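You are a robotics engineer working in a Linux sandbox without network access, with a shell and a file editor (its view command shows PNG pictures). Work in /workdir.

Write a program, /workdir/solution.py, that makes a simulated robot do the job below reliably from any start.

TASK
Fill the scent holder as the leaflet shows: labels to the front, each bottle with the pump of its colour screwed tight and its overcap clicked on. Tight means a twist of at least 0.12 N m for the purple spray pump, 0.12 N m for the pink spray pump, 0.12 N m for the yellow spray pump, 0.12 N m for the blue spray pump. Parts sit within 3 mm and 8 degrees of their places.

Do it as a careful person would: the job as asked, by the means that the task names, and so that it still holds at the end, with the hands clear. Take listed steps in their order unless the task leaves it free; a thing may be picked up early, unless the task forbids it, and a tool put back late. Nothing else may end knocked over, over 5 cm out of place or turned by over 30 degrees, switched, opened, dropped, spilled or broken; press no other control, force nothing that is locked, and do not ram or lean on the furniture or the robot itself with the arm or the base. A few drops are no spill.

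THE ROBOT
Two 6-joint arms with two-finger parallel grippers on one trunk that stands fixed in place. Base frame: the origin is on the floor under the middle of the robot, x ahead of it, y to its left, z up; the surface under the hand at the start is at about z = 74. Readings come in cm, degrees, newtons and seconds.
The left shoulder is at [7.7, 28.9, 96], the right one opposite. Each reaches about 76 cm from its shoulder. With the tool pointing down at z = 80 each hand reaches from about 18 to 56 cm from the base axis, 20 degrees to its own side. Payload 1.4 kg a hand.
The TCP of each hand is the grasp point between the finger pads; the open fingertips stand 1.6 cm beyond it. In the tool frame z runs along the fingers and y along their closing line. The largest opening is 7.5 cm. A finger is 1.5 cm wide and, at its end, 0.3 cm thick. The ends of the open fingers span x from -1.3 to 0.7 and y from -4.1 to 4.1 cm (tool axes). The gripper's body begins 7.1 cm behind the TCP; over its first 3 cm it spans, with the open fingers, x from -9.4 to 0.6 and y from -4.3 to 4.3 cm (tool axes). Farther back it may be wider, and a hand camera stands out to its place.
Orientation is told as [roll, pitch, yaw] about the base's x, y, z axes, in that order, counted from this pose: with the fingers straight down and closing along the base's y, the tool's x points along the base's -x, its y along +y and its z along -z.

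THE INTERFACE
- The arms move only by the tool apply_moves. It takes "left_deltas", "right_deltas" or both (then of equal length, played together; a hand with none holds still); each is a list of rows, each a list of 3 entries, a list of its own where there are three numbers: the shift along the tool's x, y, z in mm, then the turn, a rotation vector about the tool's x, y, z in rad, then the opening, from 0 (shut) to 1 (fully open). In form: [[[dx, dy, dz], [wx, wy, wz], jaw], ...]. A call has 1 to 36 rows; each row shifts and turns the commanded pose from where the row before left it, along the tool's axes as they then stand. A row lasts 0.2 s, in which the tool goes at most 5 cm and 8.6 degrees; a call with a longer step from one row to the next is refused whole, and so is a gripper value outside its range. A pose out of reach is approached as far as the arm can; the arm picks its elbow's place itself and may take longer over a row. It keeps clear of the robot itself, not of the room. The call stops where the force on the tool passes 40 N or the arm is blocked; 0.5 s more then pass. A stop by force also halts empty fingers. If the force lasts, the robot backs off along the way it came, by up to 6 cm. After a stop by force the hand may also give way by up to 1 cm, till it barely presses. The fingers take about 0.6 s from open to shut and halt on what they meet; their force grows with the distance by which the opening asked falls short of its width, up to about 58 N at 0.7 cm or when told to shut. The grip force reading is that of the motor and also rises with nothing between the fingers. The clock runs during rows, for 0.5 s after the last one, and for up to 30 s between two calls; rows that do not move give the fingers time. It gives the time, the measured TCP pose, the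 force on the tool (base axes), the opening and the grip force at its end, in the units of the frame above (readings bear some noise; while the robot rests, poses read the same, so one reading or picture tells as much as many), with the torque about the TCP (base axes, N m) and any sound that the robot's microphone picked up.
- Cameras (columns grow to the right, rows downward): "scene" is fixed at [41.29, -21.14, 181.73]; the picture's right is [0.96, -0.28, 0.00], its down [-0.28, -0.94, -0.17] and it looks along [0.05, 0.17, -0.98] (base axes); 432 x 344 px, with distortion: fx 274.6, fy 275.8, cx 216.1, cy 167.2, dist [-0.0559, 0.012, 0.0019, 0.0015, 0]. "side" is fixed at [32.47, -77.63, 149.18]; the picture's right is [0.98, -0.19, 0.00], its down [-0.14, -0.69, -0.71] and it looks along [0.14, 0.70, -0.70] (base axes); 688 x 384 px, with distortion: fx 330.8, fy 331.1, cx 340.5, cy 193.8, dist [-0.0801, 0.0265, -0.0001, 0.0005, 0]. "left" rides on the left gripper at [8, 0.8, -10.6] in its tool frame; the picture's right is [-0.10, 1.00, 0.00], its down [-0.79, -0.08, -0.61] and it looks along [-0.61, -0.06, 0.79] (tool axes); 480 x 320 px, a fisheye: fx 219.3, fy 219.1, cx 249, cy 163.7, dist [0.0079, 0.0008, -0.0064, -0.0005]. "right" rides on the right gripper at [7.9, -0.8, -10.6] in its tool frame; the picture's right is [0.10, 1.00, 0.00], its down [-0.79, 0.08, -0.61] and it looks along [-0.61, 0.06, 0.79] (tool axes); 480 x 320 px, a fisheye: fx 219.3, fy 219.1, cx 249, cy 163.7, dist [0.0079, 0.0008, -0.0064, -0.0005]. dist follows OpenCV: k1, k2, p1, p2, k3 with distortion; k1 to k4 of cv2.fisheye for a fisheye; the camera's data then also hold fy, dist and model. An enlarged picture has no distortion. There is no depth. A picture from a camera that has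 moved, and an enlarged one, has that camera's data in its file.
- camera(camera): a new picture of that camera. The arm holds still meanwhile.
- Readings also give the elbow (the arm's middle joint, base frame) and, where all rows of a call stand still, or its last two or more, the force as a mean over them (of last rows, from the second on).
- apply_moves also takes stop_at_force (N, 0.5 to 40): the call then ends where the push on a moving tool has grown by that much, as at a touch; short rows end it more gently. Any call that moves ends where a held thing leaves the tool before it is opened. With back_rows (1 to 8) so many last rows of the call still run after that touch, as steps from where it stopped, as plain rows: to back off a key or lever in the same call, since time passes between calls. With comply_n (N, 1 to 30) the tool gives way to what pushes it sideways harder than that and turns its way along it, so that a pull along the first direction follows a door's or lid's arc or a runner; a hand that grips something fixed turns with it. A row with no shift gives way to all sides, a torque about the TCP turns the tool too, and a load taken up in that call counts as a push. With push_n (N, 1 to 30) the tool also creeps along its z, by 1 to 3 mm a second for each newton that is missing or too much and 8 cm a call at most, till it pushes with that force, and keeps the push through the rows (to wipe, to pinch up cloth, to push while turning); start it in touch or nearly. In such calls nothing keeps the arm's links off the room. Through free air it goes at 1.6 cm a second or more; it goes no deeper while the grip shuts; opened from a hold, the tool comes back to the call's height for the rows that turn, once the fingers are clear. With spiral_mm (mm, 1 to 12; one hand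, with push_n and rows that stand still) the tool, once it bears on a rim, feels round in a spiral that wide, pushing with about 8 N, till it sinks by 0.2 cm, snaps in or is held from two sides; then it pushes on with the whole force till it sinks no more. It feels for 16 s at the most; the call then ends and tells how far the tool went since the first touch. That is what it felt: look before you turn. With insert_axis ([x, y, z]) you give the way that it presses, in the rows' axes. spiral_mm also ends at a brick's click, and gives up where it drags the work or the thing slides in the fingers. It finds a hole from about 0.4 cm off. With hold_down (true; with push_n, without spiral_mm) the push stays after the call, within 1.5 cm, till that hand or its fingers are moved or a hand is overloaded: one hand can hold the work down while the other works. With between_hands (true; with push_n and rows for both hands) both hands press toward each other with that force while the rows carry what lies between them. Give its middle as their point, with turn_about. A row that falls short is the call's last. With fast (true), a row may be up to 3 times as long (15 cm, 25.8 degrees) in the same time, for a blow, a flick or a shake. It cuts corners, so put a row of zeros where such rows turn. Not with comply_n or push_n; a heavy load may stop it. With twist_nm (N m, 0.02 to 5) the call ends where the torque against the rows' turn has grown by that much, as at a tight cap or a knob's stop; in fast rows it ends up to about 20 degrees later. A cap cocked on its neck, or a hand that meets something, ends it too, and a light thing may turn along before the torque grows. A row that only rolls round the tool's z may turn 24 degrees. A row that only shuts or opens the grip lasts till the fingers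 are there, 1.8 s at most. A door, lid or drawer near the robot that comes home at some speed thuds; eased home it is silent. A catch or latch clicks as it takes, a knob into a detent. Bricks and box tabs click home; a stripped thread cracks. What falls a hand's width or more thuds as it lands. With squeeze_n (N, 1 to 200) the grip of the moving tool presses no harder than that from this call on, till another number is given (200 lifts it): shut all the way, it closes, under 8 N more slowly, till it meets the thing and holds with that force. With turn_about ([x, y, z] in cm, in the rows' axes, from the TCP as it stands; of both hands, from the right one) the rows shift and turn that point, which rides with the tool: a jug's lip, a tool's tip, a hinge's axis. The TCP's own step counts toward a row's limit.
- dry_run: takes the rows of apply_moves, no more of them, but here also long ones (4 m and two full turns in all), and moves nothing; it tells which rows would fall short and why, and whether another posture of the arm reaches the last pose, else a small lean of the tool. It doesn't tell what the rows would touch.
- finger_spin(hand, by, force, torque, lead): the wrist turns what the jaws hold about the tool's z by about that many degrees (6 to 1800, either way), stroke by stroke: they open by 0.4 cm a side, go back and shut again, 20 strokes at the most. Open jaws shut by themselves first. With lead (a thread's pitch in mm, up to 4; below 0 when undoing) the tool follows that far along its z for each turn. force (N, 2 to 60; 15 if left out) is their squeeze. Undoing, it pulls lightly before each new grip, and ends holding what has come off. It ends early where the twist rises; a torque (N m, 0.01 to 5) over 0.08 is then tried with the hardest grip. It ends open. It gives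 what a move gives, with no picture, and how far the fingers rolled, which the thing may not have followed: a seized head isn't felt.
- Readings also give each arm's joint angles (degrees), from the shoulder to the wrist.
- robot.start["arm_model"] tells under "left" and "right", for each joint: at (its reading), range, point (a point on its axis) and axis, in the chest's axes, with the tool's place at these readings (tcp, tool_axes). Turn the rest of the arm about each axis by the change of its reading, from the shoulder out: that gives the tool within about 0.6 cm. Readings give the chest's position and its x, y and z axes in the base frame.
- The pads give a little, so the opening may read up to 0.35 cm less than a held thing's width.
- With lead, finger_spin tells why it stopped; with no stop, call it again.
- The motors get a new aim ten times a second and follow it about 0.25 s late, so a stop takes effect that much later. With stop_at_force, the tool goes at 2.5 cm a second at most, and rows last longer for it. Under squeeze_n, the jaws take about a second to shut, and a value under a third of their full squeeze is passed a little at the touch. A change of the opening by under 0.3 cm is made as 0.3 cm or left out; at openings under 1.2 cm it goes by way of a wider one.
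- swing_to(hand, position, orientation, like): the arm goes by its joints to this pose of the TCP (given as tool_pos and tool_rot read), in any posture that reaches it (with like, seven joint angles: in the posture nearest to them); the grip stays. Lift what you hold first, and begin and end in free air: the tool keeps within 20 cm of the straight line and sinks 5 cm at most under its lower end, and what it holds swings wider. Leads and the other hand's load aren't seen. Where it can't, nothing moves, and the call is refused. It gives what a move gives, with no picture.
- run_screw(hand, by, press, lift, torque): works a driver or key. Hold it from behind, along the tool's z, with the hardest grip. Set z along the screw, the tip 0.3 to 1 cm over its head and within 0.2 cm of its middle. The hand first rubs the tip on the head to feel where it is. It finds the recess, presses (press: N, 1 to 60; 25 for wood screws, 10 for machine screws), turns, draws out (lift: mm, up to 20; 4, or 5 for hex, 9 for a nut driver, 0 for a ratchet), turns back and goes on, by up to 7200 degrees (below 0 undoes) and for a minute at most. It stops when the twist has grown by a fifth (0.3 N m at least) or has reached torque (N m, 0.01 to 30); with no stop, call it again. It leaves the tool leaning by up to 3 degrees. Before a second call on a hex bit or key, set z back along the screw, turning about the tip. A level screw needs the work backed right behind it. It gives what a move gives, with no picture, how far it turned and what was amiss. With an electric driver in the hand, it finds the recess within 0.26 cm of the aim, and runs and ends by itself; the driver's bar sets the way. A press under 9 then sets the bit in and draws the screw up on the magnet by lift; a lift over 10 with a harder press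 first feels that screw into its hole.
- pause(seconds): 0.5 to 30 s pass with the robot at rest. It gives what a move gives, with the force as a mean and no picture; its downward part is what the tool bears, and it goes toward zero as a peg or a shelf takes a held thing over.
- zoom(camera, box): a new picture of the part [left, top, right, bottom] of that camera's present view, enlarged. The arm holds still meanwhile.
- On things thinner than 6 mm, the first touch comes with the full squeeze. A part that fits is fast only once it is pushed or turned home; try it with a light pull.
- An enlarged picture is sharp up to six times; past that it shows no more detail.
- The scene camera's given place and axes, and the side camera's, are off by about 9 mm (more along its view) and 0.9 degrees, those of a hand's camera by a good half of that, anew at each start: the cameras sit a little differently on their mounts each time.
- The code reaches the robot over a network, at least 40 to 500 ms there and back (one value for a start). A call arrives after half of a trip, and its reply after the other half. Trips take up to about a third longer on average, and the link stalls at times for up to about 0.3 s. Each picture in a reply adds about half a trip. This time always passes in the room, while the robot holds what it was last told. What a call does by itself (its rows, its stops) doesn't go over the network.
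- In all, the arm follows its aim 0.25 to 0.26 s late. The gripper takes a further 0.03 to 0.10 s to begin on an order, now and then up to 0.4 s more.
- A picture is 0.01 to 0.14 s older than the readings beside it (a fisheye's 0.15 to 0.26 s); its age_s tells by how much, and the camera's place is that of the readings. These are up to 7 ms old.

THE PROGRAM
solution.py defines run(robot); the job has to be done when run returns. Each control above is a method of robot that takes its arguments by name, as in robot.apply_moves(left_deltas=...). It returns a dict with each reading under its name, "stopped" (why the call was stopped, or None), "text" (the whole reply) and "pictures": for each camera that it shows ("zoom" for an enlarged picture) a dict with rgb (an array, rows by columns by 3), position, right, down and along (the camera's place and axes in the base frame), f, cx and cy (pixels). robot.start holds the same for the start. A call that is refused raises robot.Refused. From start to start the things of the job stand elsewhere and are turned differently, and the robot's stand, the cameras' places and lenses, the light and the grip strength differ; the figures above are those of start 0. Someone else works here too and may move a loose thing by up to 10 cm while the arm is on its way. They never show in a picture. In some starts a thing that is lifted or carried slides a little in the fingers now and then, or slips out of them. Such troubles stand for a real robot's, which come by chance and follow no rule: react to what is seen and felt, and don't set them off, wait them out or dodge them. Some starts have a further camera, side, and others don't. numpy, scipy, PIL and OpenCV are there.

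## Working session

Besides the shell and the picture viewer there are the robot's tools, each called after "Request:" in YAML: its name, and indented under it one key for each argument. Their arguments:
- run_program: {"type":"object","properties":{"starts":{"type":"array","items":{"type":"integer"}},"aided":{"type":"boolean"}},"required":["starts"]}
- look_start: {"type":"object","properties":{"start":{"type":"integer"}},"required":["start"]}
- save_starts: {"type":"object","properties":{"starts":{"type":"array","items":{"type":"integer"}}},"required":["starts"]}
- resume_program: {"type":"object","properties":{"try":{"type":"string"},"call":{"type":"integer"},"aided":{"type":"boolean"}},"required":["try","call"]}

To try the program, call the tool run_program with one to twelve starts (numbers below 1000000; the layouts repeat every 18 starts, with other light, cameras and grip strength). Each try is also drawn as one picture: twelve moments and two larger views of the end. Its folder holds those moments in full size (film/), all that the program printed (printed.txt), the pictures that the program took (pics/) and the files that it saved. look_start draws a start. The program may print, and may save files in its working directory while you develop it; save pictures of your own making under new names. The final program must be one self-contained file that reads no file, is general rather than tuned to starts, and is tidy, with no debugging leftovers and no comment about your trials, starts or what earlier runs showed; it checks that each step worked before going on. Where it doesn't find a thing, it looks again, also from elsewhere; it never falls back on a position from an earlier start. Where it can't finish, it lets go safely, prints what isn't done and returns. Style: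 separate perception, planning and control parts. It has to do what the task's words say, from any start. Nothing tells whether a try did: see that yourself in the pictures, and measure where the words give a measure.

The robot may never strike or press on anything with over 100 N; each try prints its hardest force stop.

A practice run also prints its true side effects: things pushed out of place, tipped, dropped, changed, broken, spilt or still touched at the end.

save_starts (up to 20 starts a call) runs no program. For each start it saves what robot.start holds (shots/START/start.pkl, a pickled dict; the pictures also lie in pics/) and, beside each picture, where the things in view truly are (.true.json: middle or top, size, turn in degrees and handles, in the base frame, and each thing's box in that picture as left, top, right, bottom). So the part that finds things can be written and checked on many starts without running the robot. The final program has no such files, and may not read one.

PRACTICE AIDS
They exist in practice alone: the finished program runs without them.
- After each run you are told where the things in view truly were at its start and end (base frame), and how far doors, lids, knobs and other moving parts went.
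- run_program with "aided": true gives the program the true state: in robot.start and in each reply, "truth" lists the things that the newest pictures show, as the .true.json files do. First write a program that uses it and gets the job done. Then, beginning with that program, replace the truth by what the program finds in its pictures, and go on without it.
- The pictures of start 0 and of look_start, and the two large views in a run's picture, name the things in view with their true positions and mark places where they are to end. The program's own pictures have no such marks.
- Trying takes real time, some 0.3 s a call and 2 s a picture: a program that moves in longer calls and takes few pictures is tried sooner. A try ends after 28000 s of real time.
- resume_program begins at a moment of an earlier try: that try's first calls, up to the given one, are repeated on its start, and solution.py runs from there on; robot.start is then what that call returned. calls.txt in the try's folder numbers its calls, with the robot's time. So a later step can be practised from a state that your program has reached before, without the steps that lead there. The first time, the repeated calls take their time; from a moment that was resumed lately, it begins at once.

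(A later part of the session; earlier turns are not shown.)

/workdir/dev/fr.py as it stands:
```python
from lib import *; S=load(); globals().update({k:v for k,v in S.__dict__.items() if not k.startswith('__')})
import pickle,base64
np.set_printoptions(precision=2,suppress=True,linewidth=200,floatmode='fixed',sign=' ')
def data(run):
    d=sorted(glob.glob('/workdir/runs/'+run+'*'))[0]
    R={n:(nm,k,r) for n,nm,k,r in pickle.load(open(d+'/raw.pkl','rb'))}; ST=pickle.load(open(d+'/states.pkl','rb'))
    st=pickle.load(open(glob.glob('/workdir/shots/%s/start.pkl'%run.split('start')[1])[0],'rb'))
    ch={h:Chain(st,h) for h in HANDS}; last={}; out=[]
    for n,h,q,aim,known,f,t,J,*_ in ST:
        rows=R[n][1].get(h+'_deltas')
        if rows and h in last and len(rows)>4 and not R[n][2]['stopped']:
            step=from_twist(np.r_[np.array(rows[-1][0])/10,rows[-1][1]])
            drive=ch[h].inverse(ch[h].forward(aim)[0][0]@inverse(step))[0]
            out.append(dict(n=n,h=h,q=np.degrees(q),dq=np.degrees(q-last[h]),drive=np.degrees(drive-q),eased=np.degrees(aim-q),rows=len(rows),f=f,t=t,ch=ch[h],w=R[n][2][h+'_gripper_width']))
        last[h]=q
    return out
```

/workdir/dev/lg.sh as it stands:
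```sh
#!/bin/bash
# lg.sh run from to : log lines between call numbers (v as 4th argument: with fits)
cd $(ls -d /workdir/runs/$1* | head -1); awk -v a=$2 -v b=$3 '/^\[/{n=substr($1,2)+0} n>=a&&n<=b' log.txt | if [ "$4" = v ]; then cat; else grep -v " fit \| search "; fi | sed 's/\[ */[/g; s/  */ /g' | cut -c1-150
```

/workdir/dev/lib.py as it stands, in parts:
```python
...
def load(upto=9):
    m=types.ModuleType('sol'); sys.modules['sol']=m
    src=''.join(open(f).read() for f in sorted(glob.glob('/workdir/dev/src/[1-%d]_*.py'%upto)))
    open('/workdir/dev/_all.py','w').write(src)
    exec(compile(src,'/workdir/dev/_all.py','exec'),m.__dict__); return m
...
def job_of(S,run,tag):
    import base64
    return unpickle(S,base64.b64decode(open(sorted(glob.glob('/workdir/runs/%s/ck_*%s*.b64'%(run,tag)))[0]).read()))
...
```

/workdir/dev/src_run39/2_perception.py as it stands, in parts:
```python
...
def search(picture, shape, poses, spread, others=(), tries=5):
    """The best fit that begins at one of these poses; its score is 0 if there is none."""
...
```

```bash
cd /workdir/dev; ./lg.sh 039_start28 660 760 | cut -c1-200; echo ====; ./lg.sh 039_start28 1025 1040; echo ====;  ./lg.sh 039_start28 1205 1220
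```

```text
[661 1462s] line_up [-0.01 -0.01 -0.39] -> [-0.09 -0.06 -0.3 ] 0.04 in 4
[663 1466s] plunge -0.01 [-0.08 -0.08 0.01] [-4.9 -4.1 1.8] in 2
[663 1466s] FED yellow pump 0.90 tries 1 [0.13 0.11]
[663 1466s] release right
[666 1472s] screw yellow pump
[666 1472s] Stroke(hand='right', lean=20, first=np.int64(115), last=np.int64(-40))
[666 1472s] go right xyz [46.7 -0. 91.4] head 115 lean 20
[668 1477s] stack 9.10 xyz [47.62 0.48 75.57] yaw -90.2 lean 0.5
[675 1492s] settle [-1.77 -1.29 -1.39] -> [-0.75 -0.7 -1.29] 1.10 in 6
[677 1497s] twist -0.128 head 107 [1.1 1. 12.2]
[678 1497s] stack 9.10 xyz [47.33 0.32 74.93] yaw -90.2 lean 0.5
[684 1509s] settle [-1.89 -0.97 -3.92] -> [-1.66 -0.99 -3.66] 4.14 in 6
[685 1512s] SETBACK the fingers miss the yellow pump ['_run_code', 'work', 'install', 'screw']
[685 1512s] TROUBLE yellow pump ['the fingers miss the yellow pump']
[685 1512s] CHECKPOINT rec
[685 1512s] recover yellow pump
[686 1514s] withdraw right
[688 1518s] find yellow pump
[688 1518s] go right xyz [19. -50. 97.] head -58 lean 0
[699 1530s] SURVEY ['yellow pump'] missing []
[699 1530s] spot yellow pump [43.56 0.64 75.45]
[699 1530s] go left xyz [33.5 1.4 88.9] head -8 lean 30
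[701 1545s] stack 9.13 xyz [46.58 0.21 74.78] yaw -91.6 lean 0.1
[701 1545s] screw yellow pump
[701 1545s] Stroke(hand='right', lean=20, first=np.int64(115), last=np.int64(-40))
[701 1545s] go left xyz [19. 50. 97.] head 58 lean 0
[702 1554s] go right xyz [46.7 -0. 91.5] head 115 lean 20
[705 1566s] stack 9.13 xyz [47.55 0.92 75.72] yaw -91.1 lean 0.8
[705 1566s] SETBACK a pose is out of the right arm's reach ['install', 'screw', 'move', 'follow']
[705 1566s] TROUBLE yellow pump ["a pose is out of the right arm's reach"]
[705 1566s] CHECKPOINT rec
[705 1566s] recover yellow pump
[706 1570s] withdraw right
[706 1570s] find yellow pump
[706 1570s] go right xyz [19. -50. 97.] head -58 lean 0
[718 1583s] SURVEY ['yellow pump'] missing []
[718 1583s] spot yellow pump [43.4 0.37 75.45]
[718 1583s] go left xyz [28.9 6. 88.8] head -23 lean 40
[721 1599s] stack 9.12 xyz [46.65 0.19 74.83] yaw -91.3 lean 0.3
[721 1599s] screw yellow pump
[721 1599s] Stroke(hand='right', lean=20, first=np.int64(115), last=np.int64(-40))
[721 1599s] go left xyz [19. 50. 97.] head 58 lean 0
[722 1609s] go right xyz [46.7 -0. 91.5] head 115 lean 20
[725 1621s] stack 9.11 xyz [47.54 0.91 75.65] yaw -91.0 lean 0.7
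[725 1621s] SETBACK a pose is out of the right arm's reach ['install', 'screw', 'move', 'follow']
[725 1621s] TROUBLE yellow pump ["a pose is out of the right arm's reach"]
[725 1621s] CHECKPOINT rec
[725 1621s] recover yellow pump
[726 1624s] withdraw right
[726 1624s] find yellow pump
[726 1624s] go right xyz [19. -50. 97.] head -58 lean 0
[738 1638s] SURVEY ['yellow pump'] missing []
[738 1638s] spot yellow pump [43.25 0.06 75.45]
[738 1638s] go left xyz [32. 4.4 86.9] head -24 lean 40
[741 1655s] stack 9.13 xyz [46.64 0.2 74.79] yaw -91.3 lean 0.2
[741 1655s] screw yellow pump
[741 1655s] Stroke(hand='right', lean=40, first=np.int64(115), last=np.int64(-45))
[741 1655s] go left xyz [19. 50. 97.] head 58 lean 0
[743 1665s] go right xyz [46.8 -0.3 91.3] head 115 lean 40
[746 1678s] stack 9.13 xyz [47.29 0.89 75.34] yaw -91.3 lean 1.0
[748 1683s] settle [0.02 -0.05 1.02] -> [0.07 -0.01 -0.45] 0.16 in 1
[750 1688s] twist -0.003 head 107 [5.7 1.8 -0.7]
[751 1688s] stack 9.12 xyz [46.68 0.45 75.05] yaw -91.1 lean 0.6
[752 1690s] settle [-0.47 -0.25 -0.13] -> [0.04 0.05 0.08] 0.10 in 1
[754 1695s] twist 0.069 head 86 [3.1 0.9 -0.7]
[755 1698s] twist 0.116 head 64 [2.8 0.1 -1.6]
[756 1701s] twist 0.010 head 42 [3.6 1.6 -2. ]
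[757 1704s] twist 0.043 head 21 [0.2 -1.3 -1.2]
[758 1707s] twist 0.010 head -1 [-2.4 -3.3 -1.3]
[759 1710s] twist -0.011 head -23 [-2.2 -3. -0.5]
[760 1712s] twist -0.083 head -45 [-4. -6.8 -2.5]
====
[1025 2325s] stack 8.50 xyz [46.6 14.89 74.73] yaw -92.8 lean 0.4
[1027 2330s] line_up [-0.06 0.03 -0.66] -> [-0.16 0.11 -0.71] 0.03 in 2
[1033 2340s] plunge -0.00 [-0.01 -0.04 0. ] [-6.3 2.5 4.5] in 6
[1033 2340s] FED purple cap 0.86 tries 1 [0. 0.]
[1033 2340s] release left
[1034 2342s] TEXT left hand out of reach, approached as far as the arm can: row 1 (row 1: the arm can't take that pose from this posture; short by 0.0
[1035 2343s] SETBACK the left arm fell short of a pose ['cover', 'release', 'set_jaw', 'send']
[1035 2343s] TROUBLE purple cap ['the left arm fell short of a pose']
[1035 2343s] CHECKPOINT rec
[1035 2343s] recover purple cap
[1036 2345s] withdraw left
[1039 2351s] find purple cap
[1039 2351s] go left xyz [19. 50. 97.] head 58 lean 0
====
[1207 2691s] settle [-0.15 -0.12 -0.63] -> [0.1 0.14 -0.11] 0.20 in 1
[1211 2699s] line_up [0.1 0.14 -0.71] -> [-0.09 -0.12 -0.86] 0.05 in 4
[1214 2704s] plunge 0.97 [-0.02 -0.1 -0.97] [6.8 4.4 10.6] in 3
[1215 2706s] press [-0.6 -1.2 8.8] [0.01 0.02 0.06] []
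[1216 2707s] TEXT heard: snap
[1216 2707s] press [4. 3.1 14.8] [0.07 0.04 0.24] ['snap']
[1217 2709s] SETBACK a pose is out of the right arm's reach ['install', 'click', 'move', 'follow']
[1217 2709s] TROUBLE yellow cap ["a pose is out of the right arm's reach"]
[1217 2709s] CHECKPOINT rec
[1217 2709s] recover yellow cap
[1218 2711s] withdraw right
[1218 2711s] find yellow cap
[1218 2711s] go right xyz [19. -50. 97.] head -58 lean 0
```

```bash
cd /workdir/dev; cat tr.py; cat lib.py; cat t22.py; python3 - <<'E'
import pickle,numpy as np
np.set_printoptions(precision=1,suppress=True,linewidth=200)
S=pickle.load(open('/workdir/runs/039_start28/states.pkl','rb'))
for s in S:
    if 664<=s[0]<=688 or 1030<=s[0]<=1036: print(s[0],s[1],np.degrees(s[2]),np.degrees(s[3]-s[2]),s[5])
R=pickle.load(open('/workdir/runs/039_start28/raw.pkl','rb'))
for r in R:
    if r[0] in (1034,): print(r[3]['text'])
st=pickle.load(open('/workdir/shots/0/start.pkl','rb'))
print(st['arm_model']['right'])
E
```

```text
import sys
from fr import *
run,a,b=sys.argv[1],int(sys.argv[2]),int(sys.argv[3]); z=float(sys.argv[4]) if len(sys.argv)>4 else 2.5
d0=sorted(glob.glob('/workdir/runs/'+run+'*'))[0]; ST=pickle.load(open(d0+'/states.pkl','rb')); D={d['n']:d for d in data(run)}
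ch={d['h']:d['ch'] for d in D.values()}; last={}; pt=None
f=lambda v,p=1:'['+' '.join('%.*f'%(p,x) for x in v)+']'
for n,h,q,aim,known,F,t,J,*_ in ST:
    T=ch[h].forward(q)[0][0]
    if a<=n<=b:
        if pt is None: pt=apply(inverse(T),apply(T,(0,0,PAD))-[0,0,z]); print('q',f(np.degrees(q),0))
        print(n,h[0],'p',f(apply(T,pt),2),'dq',f(np.degrees(q-last.get(h,q))),'drive',f(D[n]['drive']) if n in D else '','F',f(F,0))
    last[h]=q
import glob,sys,types
def load(upto=9):
    m=types.ModuleType('sol'); sys.modules['sol']=m
    src=''.join(open(f).read() for f in sorted(glob.glob('/workdir/dev/src/[1-%d]_*.py'%upto)))
    open('/workdir/dev/_all.py','w').write(src)
    exec(compile(src,'/workdir/dev/_all.py','exec'),m.__dict__); return m
def overlay(S,pic,bodies,others=(),flip=False,scale=1):
    import cv2,numpy as np
    im=np.clip(pic.rgb[...,::-1]*255,0,255).astype(np.uint8).copy()
    for b in bodies:
        for e in S.visible_edges(pic,b,[o for o in others if o is not b]):
            off,q=S.find_edge(pic,e,3)
            for x,f,s in zip(e.pixels,off,q):
                ok=s>.3 and abs(f)<1.8
                cv2.circle(im,tuple(int(round(v)) for v in x),0 if ok else 1,(0,255,0) if ok else (0,0,255),-1)
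    return im[::-1,::-1] if flip else im

def unpickle(S,data):
    import pickle,io,zlib
    class U(pickle.Unpickler):
        def persistent_load(s,p): return None if p=='robot' else getattr(S,p)
    return U(io.BytesIO(zlib.decompress(data))).load()
def cases(S,run):
    import pickle,cv2
    d=sorted(glob.glob('/workdir/runs/'+run+'*'))[0]; nz,C=pickle.load(open(d+'/cases.pkl','rb'))
    Z=sorted(glob.glob(d+'/pics/*_zoom.png'),key=lambda f:int(f.split('/')[-1].split('_')[0]))[-nz:]
    for c in C:
        c=unpickle(S,c); c['pic']=lambda c=c:S.Picture(cv2.imread(Z[c['src'][0]])[...,::-1]*c['src'][2],c['focal'],c['centre'],c['camera'],c['joints'])
        c['shape']=c['a'][0].shape if c['name']=='fit' else c['a'][0]; yield c
def job_of(S,run,tag):
    import base64
    return unpickle(S,base64.b64decode(open(sorted(glob.glob('/workdir/runs/%s/ck_*%s*.b64'%(run,tag)))[0]).read()))
def picture_of(S,job,f,hand='right'):
    import json,cv2
    d=json.load(open(f[:-3]+'json')); m=job.calibration.models[hand]
    q=m.chain.inverse(S.camera_pose(d)@S.inverse(m.given_mount))[0]
    return S.Picture(cv2.imread(f)[...,::-1]*job.cameras.gains[hand],d['f'],(d['cx'],d['cy']),job.calibration.camera(hand,q),q)
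# plan all 18 layouts from the true poses, with deferral
import lib,time,numpy as np,sys,json,glob,pickle,itertools,cv2,os
S=lib.load()
from sol import *
from multiprocessing import Pool
def tz(T): return 'h%.0f/l%.0f'%(heading_of(T),180-lean_of(T))
def scene_of(st):
    start=pickle.load(open('/workdir/shots/%d/start.pkl'%st,'rb')); sc=Scene()
    truth={}
    for f in glob.glob('/workdir/shots/%d/**/*.true.json'%st,recursive=True):
        for t in json.load(open(f))['things']: truth[t['name']]=t
    cal=Calibration(start); cams=Cameras(type('R',(),dict(start=start))(),cal); d=start['pictures']['scene']
    K=np.array([[d['f'],0,d['cx']],[0,d['fy'],d['cy']],[0,0,1]]); K2=np.array([[3*d['f'],0,648],[0,3*d['f'],516],[0,0,1]])
    m=cv2.initUndistortRectifyMap(K,np.array(d['dist']),None,K2,(1296,1032),cv2.CV_32FC1)
    pic=Picture(cv2.remap(d['rgb'],*m,cv2.INTER_LINEAR)*cams.gains['scene'],3*d['f'],(648,516),cal.camera('scene'))
    for th in (sc.holder,sc.leaflet):
        f=sc.seek(pic,th,sc.possible_poses(th)); th.pose=standing(*f.pose[:2,3],yaw_of(f.pose)) if f.pose is not None else None
    sc.holder.plates=COLOURS
    for th in sc.things[2:]:
        t=truth.get({'stand':'pump stand','bottle':'%s scent bottle','pump':'%s spray pump','cap':'%s overcap'}[th.kind].replace('%s',th.colour or ''))
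        if t: th.pose=standing(*t['centre'][:2],t['yaw'],81.4 if th.kind=='pump' else 74)
        if th.kind=='bottle': th.label_odds=np.array([8.,0,0,0])
    return sc,Planner(sc,cal.models)
def one(st):
    sc,P=scene_of(st); out=['start %d holder %s leaflet %s missing %s'%(st,sc.holder.pose[:2,3].round(),sc.leaflet.pose[:2,3].round() if sc.leaflet.pose is not None else None,[str(t) for t in sc.missing()])]
    for step in range(3):
        line_=''
        for r,c in itertools.product(range(2),COLOURS):
            t=sc.parts(c)[step]
            if t.done or t.pose is None: continue
            line_+=' | '+c[:2]
            for k in range(4):
                try: p=P.transfer(t)
                except Setback as e: line_+=' FAIL'; break
                line_+=' %s:%s'%(p.hand[0],tz(t.pose@p.grasp))+('' if p.final else '>')
                t.pose=p.goal
                if p.final: t.pose=sc.goal(t); t.placed=t.done=True; break
        out.append(line_)
    return '\n'.join(out)+(' UNDONE' if any(not t.done and t.pose is not None for t in sc.things[3:]) else '')
if __name__=='__main__':
    with Pool(2) as p: print('\n'.join(p.map(one,range(18))))
664 right [37.2 47.  66.2 42.6 89.2  2.2] [-0.3  1.3  0.3  0.1 -0.1 -0.2] [-3.7 -2.5  0.2]
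665 right [37.1 46.6 62.  47.9 89.2  2.1] [-0.2 -1.1 -0.5  0.4 -0.1 -0.1] [-0.4 -0.4 -2.1]
666 right [37.4 45.7 55.8 54.2 89.3  2.7] [ 0.  -0.7 -0.9  0.6 -0.3  0.1] [-1.1 -0.8 -1. ]
667 right [ 35.4  63.2  20.5  81.5  68.9 -79. ] [-0.4 -0.5  2.2  4.3 -0.3 -0.5] [-4.8 -3.  -2.4]
669 right [ 34.6  66.8  16.1  81.8  68.7 -79.8] [-0.4  0.7  0.9  5.4 -0.1 -0.7] [-2.4 -0.9  0.5]
670 right [ 34.6  66.6  16.5  81.5  68.6 -80.1] [-0.3  0.9  2.7  5.3  0.3 -0.4] [-0.6  0.3  5.6]
671 right [ 34.6  66.7  16.3  81.6  68.7 -80.1] [-0.3  0.7  4.1  5.   0.9 -0.1] [-3.  -1.7  4. ]
672 right [ 34.6  64.7  20.1  81.4  68.5 -80.1] [-0.3  2.8  0.3  5.2  1.1  0.5] [-3.4 -1.8  3.3]
673 right [ 34.6  65.4  18.9  81.4  68.6 -80.1] [-0.3  2.4  3.9  3.5  1.4  0.4] [-4.  -1.7  6.3]
674 right [ 34.6  64.3  21.2  81.3  68.4 -80. ] [-0.3  3.9  1.3  4.2  1.7  0.3] [ 2.7  2.9 11.4]
675 right [ 34.6  63.5  22.8  80.8  68.4 -80. ] [-0.4  3.9  0.8  3.7  1.6  0.3] [ 3.2  2.4 11.6]
676 right [ 34.7  57.4  35.6  71.1  68.4 -79.8] [-0.4  4.7  0.7  3.5  1.6  0.1] [-7.3 -4.1  7.1]
677 right [ 34.7  55.   40.7  66.1  69.8 -71.9] [-0.4  4.   1.9  2.7  0.9  0.4] [ 1.1  1.  12.2]
679 right [ 34.9  53.6  43.8  64.   69.7 -71.8] [-0.2  5.2  2.1  3.7  0.5  0.4] [-3.  -2.2 12.2]
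680 right [ 34.8  52.4  46.3  62.2  69.6 -71.4] [-0.1  5.9  2.2  4.4  0.6  0.6] [-3.5 -3.6 13.6]
681 right [ 34.7  52.4  46.4  62.   69.6 -71.1] [-0.1  5.3  3.6  3.7  0.6  0.5] [-0.8 -0.7 14.1]
682 right [ 34.7  52.4  46.4  62.   69.6 -71.1] [-0.1  5.3  3.7  3.6  0.6  0.5] [-1.6 -0.8 14.3]
683 right [ 34.8  52.6  46.1  62.3  69.5 -71.1] [-0.   5.1  4.   3.3  0.7  0.5] [-4.1 -2.7 14. ]
684 right [ 34.7  52.6  46.   62.4  69.5 -71.1] [0.1 5.2 4.  3.3 0.7 0.5] [-5.8 -4.6 12.7]
685 right [ 34.8  52.5  46.3  65.8  68.2 -70.4] [ 0.   5.3  3.7 -0.1  2.  -0.2] [-1.3  0.3 14.8]
686 right [ 34.8  52.5  46.3  65.8  68.2 -70.4] [-0.   5.3  3.6 -0.1  2.  -0.2] [-0.6 -0.9 16.4]
687 right [ 34.8  55.5  39.   71.8  69.2 -70.6] [-0.   0.7  1.1  1.2  0.2  0.3] [3.5 2.2 3.3]
688 right [ 34.7  59.9  28.1  80.8  69.3 -70.8] [ 0.1  0.1  1.2 -0.3  0.4  0.5] [-6.  -3.8 -1.7]
1030 left [ 27.5  23.8 103.3  25.5 118.3  47.2] [-0.   2.1 -1.3  0.6  0.4 -0.1] [-2.4  0.   0.6]
1031 left [ 27.5  24.1 103.4  25.3 118.3  47.2] [ 0.   2.3 -1.3  0.7  0.4 -0.1] [-2.3  1.7  1.5]
1032 left [ 27.5  24.1 103.4  25.3 118.3  47.2] [-0.   2.7 -1.3  0.7  0.4 -0.1] [-3.7  1.3  2.6]
1033 left [ 27.5  24.3 103.3  25.2 118.4  47.2] [-0.   3.1 -1.2  0.9  0.3 -0.1] [-6.3  2.5  4.5]
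1036 left [ 27.5  24.1 103.2  25.2 118.4  47.2] [0. 0. 0. 0. 0. 0.] [ 0.3  0.4 -0.2]
clock: 2341.9
left_tool_pos: [47.47, 14.16, 87.77]
left_tool_rot: [-3.8, -38.6, 28.2]
left_wrist_force: [-0.8, 0.2, -0.2]
left_mean force: [-0.31, 0.3, 0.0]
left_ft_torque: [-0.03, -0.01, 0.04]
left_gripper_width: 5.22
left_grasp_force: 0.0
left_joint angles: [27.5, 24.1, 0.0, 103.2, 25.2, 118.4, 47.2]
left_elbow: [17.3, 24.11, 120.09]
left hand out of reach, approached as far as the arm can: row 1 (row 1: the arm can't take that pose from this posture; short by 0.0 cm and 3.0 degrees)
right_tool_pos: [20.21, -52.04, 95.95]
right_tool_rot: [1.7, -4.3, -57.4]
right_wrist_force: [-0.2, 0.6, -0.9]
right_mean force: [-0.02, 0.08, -0.21]
right_ft_torque: [-0.06, 0.01, 0.02]
right_gripper_width: 3.86
right_grasp_force: 0.0
right_joint angles: [-58.2, 3.7, 0.0, 104.9, 67.1, 88.3, -0.7]
right_elbow: [7.99, -33.1, 122.29]
left joints allow a turn about the tool's z of: [170.0, -70.0]
chest position: [0.01, 0.01, 96.0]
chest axes: [[1.0, 0.0, 0.0], [0.0, 1.0, 0.0], [0.0, 0.0, 1.0]]
{'at': [-35.16, 6.34, 0.0, 102.25, 72.45, 90.29, -34.49], 'range': [[-148.0, 173.0], [-88.0, 118.0], [0.0, 0.0], [2.0, 175.0], [-88.0, 88.0], [2.0, 178.0], [-118.0, 118.0]], 'point': [[6.0, -30.0, -4.09], [7.64, -31.15, 0.0], [7.64, -31.15, 0.0], [10.02, -32.83, 26.24], [30.57, -47.3, 24.12], [33.68, -49.5, 16.65], [30.39, -47.21, 13.19]], 'axis': [[0.0, 0.0, 1.0], [0.5759, 0.8175, 0.0], [0.0, 0.0, 0.0], [0.5759, 0.8175, 0.0], [0.5759, 0.8175, 0.0], [-0.8174, 0.5758, 0.018], [-0.0176, 0.0062, -0.9998]], 'slides': [False, False, False, False, False, False, False], 'tcp': [25.76, -47.07, 0.17], 'tool_axes': [[-0.9998, 0.0118, 0.0177], [0.0119, 0.9999, 0.006], [-0.0176, 0.0062, -0.9998]]}
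```

```bash
cd /workdir/dev; python3 - <<'E'
import pickle,numpy as np,glob,lib
S=lib.load()
np.set_printoptions(precision=1,suppress=True,linewidth=200)
for d in sorted(glob.glob('/workdir/runs/039_*')):
    ST=pickle.load(open(d+'/states.pkl','rb')); job=lib.job_of(S,d.split('/')[-1],'cal')
    for h in ('left','right'):
        q=np.degrees([s[2] for s in ST if s[1]==h]); lag=np.degrees([s[3]-s[2] for s in ST if s[1]==h])
        m=job.calibration.models[h]
        k=q[:,3].argmax()
        print(d[-7:],h[0],'err',np.degrees(m.errors[:9]),'min',q.min(0)[2:],'max',q.max(0)[2:],'at max pitch lag',lag[k,3].round(1),'n>76',(q[:,3]>76).sum())
E
```

```text
start10 l err [ 0.7 -0.4  1.   2.   2.3 -1.6  0.6  0.3 -0. ] min [  35.9    7.5   53.2 -109.2] max [143.9  83.4 116.3 108. ] at max pitch lag 0.1 n>76 4
start10 r err [-0.8  0.6 -1.3  6.7  1.4 -0.6  0.6  0.5  0.2] min [  29.    -3.3   58.5 -106.2] max [147.   80.3 118.2 104.9] at max pitch lag -0.3 n>76 3
start13 l err [ 0.  -0.4  0.1 -2.6 -0.6 -4.3  0.7  0.6  0.3] min [ 39.4   9.7  61.5 -91. ] max [131.8  83.4 120.1  84.2] at max pitch lag 0.1 n>76 4
start13 r err [-1.2 -0.   0.3  0.1 -0.5  1.7  0.7  0.5  0.1] min [  32.   -16.1   60.5 -105.8] max [144.1  85.  120.2 105.8] at max pitch lag 1.0 n>76 7
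start14 l err [-1.2 -0.5  0.8 -1.6 -0.4 -0.2  0.8  0.2  0.2] min [  35.7  -25.1   65.6 -108.8] max [143.3  84.5 121.5 109.7] at max pitch lag 0.3 n>76 6
start14 r err [-0.3  0.1 -0.7 -0.8 -0.7 -0.6  0.7  0.5  0.4] min [ 37.8 -26.   48.3 -87.8] max [145.5  79.3 126.   79.2] at max pitch lag 0.5 n>76 1
start15 l err [ 0.6 -0.6  0.9 -0.5  1.  -2.7  0.7  0.3  0.3] min [ 42.2  26.4  67.9 -48.9] max [118.1  74.  115.7  54.3] at max pitch lag 0.2 n>76 0
start15 r err [-0.8  0.2  0.9  3.7 -0.2 -3.3  0.5  0.2  0.2] min [  16.1   -4.    44.3 -109.6] max [140.6  82.6 115.1 109.7] at max pitch lag 1.1 n>76 7
start16 l err [ 0.  -0.3  0.6 -1.7  2.2 -1.9  0.9  0.4  0.1] min [  36.1    7.5   57.8 -105.2] max [138.5  84.7 116.7 106.6] at max pitch lag 0.9 n>76 9
start16 r err [-0.5 -0.2 -0.1 -2.1 -0.7 -2.   0.6  0.4  0.1] min [ 21.6 -23.8  47.9 -92.8] max [138.3  83.6 132.7  81.6] at max pitch lag 0.7 n>76 4
start17 l err [ 0.2 -0.1  0.3  1.4  0.8 -0.7  0.7  0.7  0.2] min [ 42.7 -17.7  68.2 -41.1] max [139.9  72.7 115.1  53.2] at max pitch lag 0.3 n>76 0
start17 r err [-0.9  0.   0.7  2.  -0.   2.9  0.2  0.4 -0.2] min [  29.5  -16.    60.  -108.7] max [144.5  83.8 118.8 108.6] at max pitch lag -0.6 n>76 5
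start18 l err [-1.3  0.4  0.   4.4 -2.4  0.7  0.5  0.7 -0. ] min [ 33.1 -41.2  69.  -98.8] max [136.2  82.7 137.1  97.2] at max pitch lag 1.7 n>76 1
start18 r err [-0.9 -0.3  0.9  3.8 -1.2 -1.2  0.5  0.2 -0.1] min [  31.8    5.4   69.5 -108.4] max [145.4  82.7 119.5 109.8] at max pitch lag 2.8 n>76 4
_start2 l err [-0.3 -0.3 -0.2 -3.6 -2.7  0.8  0.9  0.3  0.3] min [ 34.4 -16.8  52.6 -91.8] max [132.9  84.9 134.   83.8] at max pitch lag 0.7 n>76 9
_start2 r err [-0.5 -0.  -0.1  0.9  2.6 -2.9  0.8  0.8  0.1] min [  25.9    3.5   62.5 -106.4] max [139.9  85.7 114.8 105.1] at max pitch lag -1.0 n>76 5
start21 l err [-0.9  0.   0.1  2.1 -0.9 -0.1  0.6  0.6  0.2] min [ 36.5   6.3  67.  -87.1] max [131.2  84.6 118.1  85. ] at max pitch lag 0.4 n>76 1
start21 r err [-0.6 -0.3  0.7  0.  -0.2 -0.4  0.8  0.1  0.1] min [  24.7    6.6   65.4 -108.6] max [141.5  84.8 118.  108.7] at max pitch lag -0.9 n>76 6
start28 l err [ 0.8 -0.3  1.   2.1  2.3 -1.4  0.6  0.2  0. ] min [  34.8    2.7   52.5 -109.2] max [141.5  82.5 118.4 107.8] at max pitch lag 0.6 n>76 4
start28 r err [-0.7  0.6 -1.1  6.5  1.3 -0.6  0.6  0.4  0.2] min [  16.1   -3.1   48.5 -106.2] max [147.8  82.  128.7 105.5] at max pitch lag 1.2 n>76 17
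_start3 l err [-1.2 -0.1  0.2  2.2 -0.8 -0.1  0.7  0.8  0.2] min [ 37.2 -19.8  70.1 -87.2] max [146.3  85.4 116.7  89.8] at max pitch lag 0.0 n>76 3
_start3 r err [-0.2 -0.3  0.7  0.1 -0.4 -0.5  0.8  0.1  0.1] min [  32.9  -19.4   65.7 -108.1] max [141.8  84.6 123.2 108.7] at max pitch lag -0.9 n>76 6
_start8 l err [-0.8 -0.   0.3  2.8 -2.   1.4  0.7  0.3  0.1] min [  24.2   -8.5   67.4 -108.3] max [140.7  85.6 119.1 105.4] at max pitch lag 0.0 n>76 8
_start8 r err [-0.8  0.7 -0.6  3.8 -0.7 -7.2  0.7  0.7  0.2] min [  40.6   -3.1   61.  -100.1] max [145.6  83.9 117.8 106.2] at max pitch lag 1.6 n>76 3
```

```bash
cd /workdir/runs; python3 - <<'E'
import glob,re
import numpy as np
allv=[]
for d in sorted(glob.glob('039_*')):
    ctx=''
    for l in open(d+'/log.txt'):
        m=re.match(r'\[(\d+) \d+s\] (\w+)',l)
        if m and m.group(2) in 'pick seat insert screw cover click set_down'.split(): ctx=l.split('] ',1)[1].strip()[:28]; k=0
        m=re.search(r'settle (\[.*?\]) -> (\[.*?\]) ([\d.]+) in (\d+)',l)
        if m:
            k+=1; allv.append(float(m.group(3)))
            if float(m.group(3))>0.45: print(d[4:],l.split()[0],ctx,k,re.sub(r'\s+',' ',m.group(0)))
print(len(allv),np.percentile(allv,[50,90,97,99]))
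E
```

```text
start10 [959 pick left purple cap xyz [-0 3 settle [ 0.24 -0.02 -0.02] -> [ 0.2 -0.27 0.57] 0.66 in 6
start10 [978 cover left purple cap 1 settle [ 0.22 0.35 -2.17] -> [-0.76 0.35 -0.97] 1.02 in 4
start13 [116 pick left purple bottle xyz  4 settle [ 0.2 -0. 0.01] -> [-0.25 0.46 -0.24] 0.57 in 6
start13 [335 pick right blue bottle xyz [ 1 settle [ 0.33 -0.15 -0.48] -> [0.19 0.42 0.83] 0.52 in 2
start13 [512 screw purple pump 5 settle [ 0.11 0.09 -0.27] -> [ 0. -0.13 0.47] 0.49 in 6
start13 [627 screw pink pump 2 settle [0.55 0.31 1.44] -> [0.35 0.1 0.42] 0.56 in 6
start13 [645 screw pink pump 3 settle [ 0.16 0.14 -0.85] -> [ 0.24 0.08 -0.55] 0.60 in 6
start15 [338 pick right blue bottle xyz [ 1 settle [1.48 0.21 0.54] -> [-0.46 -0.18 -1.3 ] 0.63 in 2
start15 [351 pick right blue bottle xyz [ 3 settle [-0.3 -0.18 -0.23] -> [-0.16 0.09 -0.98] 1.00 in 6
start15 [1025 pick right purple cap xyz [- 1 settle [-0.07 0.16 -0.37] -> [-0.46 0.27 -0.61] 0.56 in 2
start15 [1036 pick right purple cap xyz [- 3 settle [-0.32 0.06 -0.31] -> [-0.51 0.28 -0.26] 0.64 in 6
start15 [1089 click purple cap 1 settle [-0.11 0.05 -0.66] -> [0.27 0.21 0.38] 0.52 in 6
start16 [716 insert right yellow pump 1 settle [-0.21 -0.53 -1.63] -> [-0.17 -0.09 -0.72] 0.47 in 4
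start16 [755 screw yellow pump 1 settle [ 0.19 -0.21 0.77] -> [ 0.25 -0.21 1.08] 0.46 in 6
start16 [764 screw yellow pump 2 settle [ 0.32 -0.19 1.5 ] -> [ 0.27 -0.18 0.47] 0.57 in 6
start16 [781 screw yellow pump 3 settle [ 0.04 -0.19 0.06] -> [ 0.19 -0.25 0.46] 0.56 in 6
start16 [798 screw yellow pump 4 settle [-0.07 -0.07 -0.19] -> [ 0.19 -0.08 0.6 ] 0.63 in 6
start16 [815 screw yellow pump 5 settle [ 0.15 0.04 -0.18] -> [ 0.3 -0.31 0.77] 0.89 in 6
start16 [1024 pick left purple cap xyz [-0 3 settle [ 0.22 -0.21 0.05] -> [ 0.38 -0.42 0.71] 0.91 in 6
start17 [323 insert right purple pump 1 settle [ 0.46 -0.08 -1.25] -> [-0.39 -0.37 -0.37] 0.58 in 4
start17 [439 screw purple pump 6 settle [ 0.24 -0.11 -0.19] -> [0.29 0.2 0.48] 0.60 in 6
start17 [457 screw purple pump 7 settle [ 0.06 -0.18 -0.07] -> [-0.31 -0.27 -0.52] 0.66 in 6
start18 [1101 pick right yellow cap xyz [- 1 settle [ 0.85 0.04 -0.31] -> [ 0.68 -0.01 0.71] 0.71 in 2
start2 [100 seat left purple bottle 1 settle [-0.12 -0.28 -0.85] -> [-0.63 0.2 -0.82] 0.74 in 6
start2 [513 screw purple pump 6 settle [-0.18 -0.1 -0.69] -> [-0.42 0.32 -0.47] 0.70 in 6
start2 [617 screw pink pump 2 settle [ 0.77 -0.66 -1.24] -> [-0.47 0.11 -1.12] 1.22 in 6
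start21 [613 screw purple pump 3 settle [ 0.01 0.29 -0.49] -> [ 0.04 0.05 -0.59] 0.60 in 6
start28 [411 screw purple pump 3 settle [-0.14 0.13 -0.93] -> [-0.3 0.2 -0.39] 0.53 in 6
start28 [675 screw yellow pump 1 settle [-1.77 -1.29 -1.39] -> [-0.75 -0.7 -1.29] 1.10 in 6
start28 [684 screw yellow pump 2 settle [-1.89 -0.97 -3.92] -> [-1.66 -0.99 -3.66] 4.14 in 6
start28 [991 pick left purple cap xyz [-0 3 settle [-0.12 0.13 -0.72] -> [ 0.12 -0.43 0.57] 0.73 in 6
start3 [1067 cover right purple cap 2 settle [0.23 0.11 0. ] -> [-0.12 -0.03 -0.75] 0.47 in 4
start8 [323 seat left purple bottle 1 settle [-0.18 -0.01 -0.82] -> [-0.4 0.17 -0.78] 0.53 in 6
start8 [1080 pick right pink cap xyz [-0. 1 settle [ 1.12 -0.35 0.28] -> [ 0.7 -0.04 0.58] 0.72 in 2
1341 [0.13  0.26  0.4   0.652]
```

```bash
cd /workdir/runs; grep -H "STOP\|left the\|slipped\|MOVED" 03[6-9]_*/log.txt | cut -c1-230; cd ../dev; ./lg.sh 039_start3 235 275; echo; ./lg.sh 039_start21 400 445
```

```text
036_start4/log.txt:[873 1644s] STOP stopped in row 6 (right hand): the held thing left the tool; the commanded pose is now the measured one
036_start4/log.txt:[873 1644s] TEXT stopped in row 6 (right hand): the held thing left the tool; the commanded pose is now the measured one
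036_start4/log.txt:<run_path>.Setback: the right arm was stopped: stopped in row 6 (right hand): the held thing left the tool; the commanded pose is now the measured one
038_start1/log.txt:[390 760s] MOVED stand xyz [ 57.07 -39.05  73.98] yaw 108.4 lean 0.2 -> xyz [ 58.36 -43.55  73.91] yaw 109.2 lean 0.2
038_start1/log.txt:[538 1094s] MOVED stand xyz [ 58.36 -43.55  73.91] yaw 109.2 lean 0.2 -> xyz [ 57.17 -39.42  73.98] yaw 109.4 lean 0.0
038_start1/log.txt:[696 1420s] MOVED stand xyz [ 57.17 -39.42  73.98] yaw 109.4 lean 0.0 -> xyz [ 50.83 -42.73  74.  ] yaw 145.9 lean 0.0
038_start1/log.txt:[862 1771s] MOVED stand xyz [ 50.83 -42.73  74.  ] yaw 145.9 lean 0.0 -> xyz [ 57.03 -39.8   73.88] yaw 108.9 lean 0.0
038_start10/log.txt:[829 1586s] MOVED yellow cap xyz [39.79 -9.63 74.  ] yaw -0.5 lean 0.0 -> xyz [ 35.75 -12.39  75.23] yaw 128.2 lean 90.0
038_start10/log.txt:[1039 2024s] STOP stopped in row 6 (right hand): the held thing left the tool; the commanded pose is now the measured one
038_start10/log.txt:[1039 2024s] TEXT stopped in row 6 (right hand): the held thing left the tool; the commanded pose is now the measured one
038_start10/log.txt:[1039 2024s] SETBACK the right arm was stopped: stopped in row 6 (right hand): the held thing left the tool; the commanded pose is now the measured one ['travel', 'follow', 'follow_joints', 'send']
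038_start10/log.txt:[1039 2024s] TROUBLE yellow pump the right arm was stopped: stopped in row 6 (right hand): the held thing left the tool; the commanded pose is now the measured one
038_start12/log.txt:[1118 2120s] MOVED stand xyz [ 59.7  -31.33  74.  ] yaw 99.0 lean 0.1 -> xyz [ 66.23 -41.03  74.  ] yaw 152.3 lean 0.0
038_start3/log.txt:[127 226s] STOP stopped in row 7 (left hand): the held thing left the tool; the commanded pose is now the measured one
038_start3/log.txt:[127 226s] TEXT stopped in row 7 (left hand): the held thing left the tool; the commanded pose is now the measured one
038_start3/log.txt:[127 226s] SETBACK the left arm was stopped: stopped in row 7 (left hand): the held thing left the tool; the commanded pose is now the measured one ['move', 'follow', 'follow_joints', 'send']
038_start3/log.txt:[127 226s] TROUBLE pink bottle the left arm was stopped: stopped in row 7 (left hand): the held thing left the tool; the commanded pose is now the measured one
038_start3/log.txt:[163 280s] DONE pink bottle the left arm was stopped: stopped in row 7 (left hand): the held thing left the tool; the commanded pose is now the measured one
038_start3/log.txt:[276 517s] STOP stopped in row 8 (right hand): the held thing left the tool; the commanded pose is now the measured one
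038_start3/log.txt:[276 517s] TEXT stopped in row 8 (right hand): the held thing left the tool; the commanded pose is now the measured one
038_start3/log.txt:[276 517s] SETBACK the right arm was stopped: stopped in row 8 (right hand): the held thing left the tool; the commanded pose is now the measured one ['travel', 'follow', 'follow_joints', 'send']
038_start3/log.txt:[276 517s] TROUBLE blue bottle the right arm was stopped: stopped in row 8 (right hand): the held thing left the tool; the commanded pose is now the measured one
038_start3/log.txt:[765 1428s] FAILED blue bottle the right arm was stopped: stopped in row 8 (right hand): the held thing left the tool; the commanded pose is now the measured one
038_start3/log.txt:[1274 2426s] MOVED stand xyz [ 56.52 -38.94  73.97] yaw 95.4 lean 0.2 -> xyz [ 63.3 -30.4  74. ] yaw 5.8 lean 0.0
038_start4/log.txt:[709 1313s] MOVED stand xyz [ 55.51 -34.32  73.99] yaw 102.0 lean 0.1 -> xyz [ 55.99 -39.3   73.97] yaw 102.2 lean 0.0
038_start4/log.txt:[867 1617s] MOVED stand xyz [ 55.99 -39.3   73.97] yaw 102.2 lean 0.0 -> xyz [ 55.19 -34.61  73.9 ] yaw 102.2 lean 0.1
038_start5/log.txt:[644 1189s] MOVED stand xyz [ 56.99 -36.36  73.98] yaw 115.3 lean 0.2 -> xyz [ 49.14 -41.12  74.  ] yaw 26.4 lean 0.0
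038_start5/log.txt:[782 1462s] MOVED stand xyz [ 49.14 -41.12  74.  ] yaw 26.4 lean 0.0 -> xyz [ 56.84 -36.6   73.87] yaw 116.6 lean 0.1
038_start6/log.txt:[901 1846s] MOVED stand xyz [ 53.57 -38.57  74.  ] yaw 89.6 lean 0.0 -> xyz [ 46.97 -37.71  74.  ] yaw 52.3 lean 0.0
038_start6/log.txt:[914 1861s] MOVED stand xyz [ 46.97 -37.71  74.  ] yaw 52.3 lean 0.0 -> xyz [ 53.58 -38.72  73.98] yaw 90.1 lean 0.1
038_start6/log.txt:[921 1881s] MOVED stand xyz [ 53.58 -38.72  73.98] yaw 90.1 lean 0.1 -> xyz [ 47.28 -37.7   74.  ] yaw 53.5 lean 0.0
038_start6/log.txt:[933 1895s] MOVED stand xyz [ 47.28 -37.7   74.  ] yaw 53.5 lean 0.0 -> xyz [ 53.58 -38.72  73.98] yaw 90.1 lean 0.1
038_start6/log.txt:[940 1914s] MOVED stand xyz [ 53.58 -38.72  73.98] yaw 90.1 lean 0.1 -> xyz [ 57.56 -37.01  74.  ] yaw 114.4 lean 0.0
038_start6/log.txt:[1076 2166s] MOVED stand xyz [ 57.56 -37.01  74.  ] yaw 114.4 lean 0.0 -> xyz [ 53.48 -33.86  74.04] yaw 90.3 lean 0.0
038_start6/log.txt:[1146 2290s] MOVED stand xyz [ 53.48 -33.86  74.04] yaw 90.3 lean 0.0 -> xyz [ 53.48 -38.75  74.06] yaw 90.5 lean 0.0
038_start7/log.txt:[1105 2090s] MOVED stand xyz [ 53.67 -33.41  74.  ] yaw 83.4 lean 0.0 -> xyz [ 52.45 -41.35  74.04] yaw 83.8 lean 0.0
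038_start7/log.txt:[1220 2261s] MOVED stand xyz [ 52.45 -41.35  74.04] yaw 83.8 lean 0.0 -> xyz [ 53.68 -33.4   74.  ] yaw 83.1 lean 0.0
038_start7/log.txt:[1306 2401s] MOVED stand xyz [ 53.68 -33.4   74.  ] yaw 83.1 lean 0.0 -> xyz [ 52.91 -36.43  73.99] yaw 83.5 lean 0.0
038_start8/log.txt:[1181 2167s] MOVED stand xyz [ 53.76 -31.13  74.02] yaw 75.5 lean 0.2 -> xyz [ 52.6  -34.88  73.94] yaw 76.4 lean 0.0
038_start9/log.txt:[661 1324s] MOVED stand xyz [ 61.79 -29.15  74.  ] yaw 127.3 lean 0.1 -> xyz [ 57.07 -32.57  74.  ] yaw 152.6 lean 0.0
038_start9/log.txt:[826 1650s] MOVED stand xyz [ 57.07 -32.57  74.  ] yaw 152.6 lean 0.0 -> xyz [ 61.45 -29.85  73.87] yaw 126.6 lean 0.1
038_start9/log.txt:[1140 2258s] MOVED stand xyz [ 61.45 -29.85  73.87] yaw 126.6 lean 0.1 -> xyz [ 58.9  -25.53  74.02] yaw 126.8 lean 0.0
038_start9/log.txt:[1208 2364s] MOVED stand xyz [ 58.9  -25.53  74.02] yaw 126.8 lean 0.0 -> xyz [ 61.66 -29.53  73.94] yaw 127.3 lean 0.1
039_start21/log.txt:[419 813s] STOP stopped in row 12 (right hand): the held thing left the tool; the commanded pose is now the measured one
039_start21/log.txt:[419 813s] TEXT stopped in row 12 (right hand): the held thing left the tool; the commanded pose is now the measured one
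039_start21/log.txt:[419 813s] SETBACK the right arm was stopped: stopped in row 12 (right hand): the held thing left the tool; the commanded pose is now the measured one ['travel', 'follow', 'follow_joints', 'send']
039_start21/log.txt:[419 813s] TROUBLE blue bottle ['the right arm was stopped: stopped in row 12 (right hand): the held thing left the tool; the commanded pose is now the measured one']
039_start21/log.txt:[524 999s] DONE blue bottle ['the right arm was stopped: stopped in row 12 (right hand): the held thing left the tool; the commanded pose is now the measured one']
039_start3/log.txt:[253 432s] STOP stopped in row 20 (right hand): the held thing left the tool; the commanded pose is now the measured one
039_start3/log.txt:[253 432s] TEXT stopped in row 20 (right hand): the held thing left the tool; the commanded pose is now the measured one
039_start3/log.txt:[253 432s] SETBACK the right arm was stopped: stopped in row 20 (right hand): the held thing left the tool; the commanded pose is now the measured one ['travel', 'follow', 'follow_joints', 'send']
039_start3/log.txt:[253 432s] TROUBLE yellow bottle ['the right arm was stopped: stopped in row 20 (right hand): the held thing left the tool; the commanded pose is now the measured one']
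039_start3/log.txt:[266 444s] MOVED yellow cap xyz [ 38.26 -15.81  74.  ] yaw 0.7 lean 0.0 -> xyz [ 40.93 -23.11  74.  ] yaw 0.8 lean 0.0
039_start3/log.txt:[354 609s] DONE yellow bottle ['the right arm was stopped: stopped in row 20 (right hand): the held thing left the tool; the commanded pose is now the measured one']
[236 393s] settle [0. -0.08 -0.17] -> [0. -0.08 -0.17] 0.12 in 0
[239 401s] settle [-0.11 0.03 -0.19] -> [0.05 -0.12 0.04] 0.13 in 2
[246 414s] settle [-0.05 -0.14 0.14] -> [0.08 0.05 0.12] 0.16 in 6
[252 426s] held 1 0.84 [-0.1 -0.05 -0. ] [-0.42 0.46 -0.03] xyz [35.21 15.41 81.35] yaw -147.8 lean 0.5
[252 426s] seat right yellow bottle
[252 426s] go right xyz [47.8 -9.9 87.3] head 90 lean 24
[253 432s] STOP stopped in row 20 (right hand): the held thing left the tool; the commanded pose is now the measured one
[253 432s] TEXT stopped in row 20 (right hand): the held thing left the tool; the commanded pose is now the measured one
[253 432s] SETBACK the right arm was stopped: stopped in row 20 (right hand): the held thing left the tool; the commanded pose is now the measured one
[253 432s] TROUBLE yellow bottle ['the right arm was stopped: stopped in row 20 (right hand): the held thing left the tool; the commanded pose is now 
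[253 432s] CHECKPOINT rec
[253 432s] recover yellow bottle
[254 433s] withdraw right
[254 433s] find yellow bottle
[254 433s] go right xyz [19. -50. 97.] head -58 lean 0
[266 444s] MOVED yellow cap xyz [38.26 -15.81 74. ] yaw 0.7 lean 0.0 -> xyz [40.93 -23.11 74. ] yaw 0.8 lean 0.0
[266 444s] SURVEY ['yellow bottle'] missing []
[266 444s] spot yellow bottle [36.62 -12.69 76.1 ]
[266 444s] go right xyz [32.1 -14.5 91.5] head 30 lean 10
[268 454s] inspect yellow bottle
[268 454s] go right xyz [32.7 -14. 86.7] head 30 lean 20
[270 457s] PLAN yellow bottle xyz [33.44 -14.98 76.21] yaw -51.9 lean 89.8 right xyz [37.8 -11.5 77.1] head 38 lean 0 xyz [33.94 -15.37 76.4 ] yaw 30.
[270 457s] pick right yellow bottle xyz [-0. -0.9 5.6] head 90 lean 90
[270 457s] go right xyz [37.8 -11.5 84.1] head 38 lean 0
[273 465s] settle [-0.02 0. -0.03] -> [-0.02 0. -0.03] 0.04 in 0
[275 468s] settle [0.18 0.03 0.03] -> [0.18 0.03 0.03] 0.18 in 0

[401 776s] PLAN blue bottle xyz [32.42 -5.87 74. ] yaw -135.3 lean 0.0 right xyz [32.3 -6. 80.5] head 45 lean 10 final
[401 776s] pick right blue bottle xyz [0.2 -0. 6.5] head 180 lean 10
[401 776s] go right xyz [32.3 -6. 87.5] head 45 lean 10
[405 783s] settle [0.39 -0.09 -0.04] -> [-0.2 0.12 -0.05] 0.23 in 1
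[408 788s] settle [-0.36 -0.07 -0.25] -> [0.22 0.08 0.09] 0.23 in 1
[410 793s] settle [-0.11 -0.14 -0.46] -> [0.05 0.03 -0.05] 0.08 in 1
[412 796s] settle [0.13 -0.1 -0. ] -> [0.13 -0.03 -0.04] 0.14 in 1
[418 809s] held 1 0.99 [-0.08 -0.02 -0.01] [-0.13 0.09 -0.13] xyz [32.45 -5.82 81.25] yaw -135.1 lean 1.0
[418 809s] seat right blue bottle
[418 809s] go right xyz [47.6 -17.2 87.5] head 90 lean 10
[419 813s] STOP stopped in row 12 (right hand): the held thing left the tool; the commanded pose is now the measured one
[419 813s] TEXT stopped in row 12 (right hand): the held thing left the tool; the commanded pose is now the measured one
[419 813s] SETBACK the right arm was stopped: stopped in row 12 (right hand): the held thing left the tool; the commanded pose is now the measured one
[419 813s] TROUBLE blue bottle ['the right arm was stopped: stopped in row 12 (right hand): the held thing left the tool; the commanded pose is now th
[419 813s] CHECKPOINT rec
[419 813s] recover blue bottle
[420 814s] withdraw right
[420 814s] find blue bottle
[420 814s] go right xyz [19. -50. 97.] head -58 lean 0
[432 825s] SURVEY ['blue bottle'] missing []
[432 825s] spot blue bottle [31.1 -12.75 77.89]
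[432 825s] go right xyz [26.7 -14.5 93. ] head 34 lean 10
[434 837s] inspect blue bottle
[434 837s] go right xyz [27.1 -14.2 89.1] head 35 lean 20
[436 840s] go right xyz [29.4 -16.7 89.1] head 80 lean 20
[438 844s] go right xyz [27.3 -10.8 89.1] head -11 lean 20
[440 850s] PLAN blue bottle xyz [31.19 -12.71 74.09] yaw -121.0 lean 0.0 right xyz [31.1 -12.8 80.6] head 59 lean 10 final
[440 850s] pick right blue bottle xyz [0.2 -0. 6.5] head 180 lean 10
[440 850s] go right xyz [31.1 -12.8 87.6] head 59 lean 10
[443 855s] settle [0.08 -0.1 -0.49] -> [0.08 -0.1 -0.49] 0.19 in 0
```

```bash
cd /workdir/dev; ./lg.sh 039_start15 1076 1139 | tail -48; grep -c "click " ../runs/039_*/log.txt
```

```text
[1076 2040s] plunge 0.12 [-0.04 0.02 -0.12] [-3.3 -1.6 4.6] in 8
[1076 2040s] FED purple cap 0.86 tries 1 [0. 0.]
[1076 2040s] release right
[1079 2046s] click purple cap
[1079 2046s] go right xyz [47.3 -0.4 92.5] head 40 lean 15
[1081 2048s] stack 10.08 xyz [48.21 -0.67 75.04] yaw -93.9 lean 0.1
[1089 2066s] settle [-0.11 0.05 -0.66] -> [0.27 0.21 0.38] 0.52 in 6
[1092 2071s] hoist 0.04 [0.31 0.28 0.04] [2. 1.6 -1.2] in 2
[1095 2075s] hoist 0.05 [0.32 0.19 0.05] [6. 4.2 1.5] in 1
[1098 2079s] hoist 0.05 [0.25 0.15 0.05] [7.5 5.4 2.8] in 1
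[1101 2083s] hoist 0.04 [0.17 0.08 0.04] [2.5 2.6 0.6] in 1
[1105 2089s] hoist 0.02 [-0.65 -0.56 0.02] [6.8 5.1 1. ] in 2
[1111 2097s] hoist -0.38 [-0.74 -0.64 -0.38] [7.5 5.7 1.4] in 4
[1116 2104s] hoist -0.03 [-0.46 -0.47 -0.03] [9. 6.8 1.6] in 3
[1122 2112s] hoist 0.01 [-0.35 -0.36 0.01] [2.7 2. -1.9] in 4
[1123 2113s] line_up [0.27 0.21 -0.22] -> [-0.38 -0.36 -0.18] 0.49 in 34
[1127 2119s] plunge 0.81 [-0.7 -0.56 -0.81] [3.6 2.9 7.1] in 4
[1128 2121s] press [5.2 3.6 12.1] [0.04 0. 0.13] []
[1129 2122s] press [4.1 3.2 13.3] [0.07 -0.03 0.23] []
[1130 2124s] press [1.9 1.3 13.7] [0.08 0.01 0.32] []
[1131 2125s] press [2.2 2.7 18.2] [0.1 -0.01 0.4 ] []
[1132 2126s] press [-0.4 0.6 19.2] [0.16 -0. 0.52] []
[1133 2128s] press [-1.6 0. 21.3] [0.26 0.07 0.74] []
[1134 2129s] press [-4.1 -3.4 22.9] [0.31 0.1 0.84] []
[1135 2131s] press [-5. -1.8 24.8] [0.43 0.17 1.44] []
[1139 2136s] stack 10.08 xyz [47.76 -0.51 74.97] yaw -93.6 lean 0.2
[1139 2136s] click purple cap
[1139 2136s] go right xyz [47.3 -0.4 92.5] head 40 lean 15
../runs/039_start10/log.txt:5
../runs/039_start13/log.txt:4
../runs/039_start14/log.txt:4
../runs/039_start15/log.txt:6
../runs/039_start16/log.txt:4
../runs/039_start17/log.txt:4
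../runs/039_start18/log.txt:4
../runs/039_start2/log.txt:4
../runs/039_start21/log.txt:4
../runs/039_start28/log.txt:5
../runs/039_start3/log.txt:4
../runs/039_start8/log.txt:4
```

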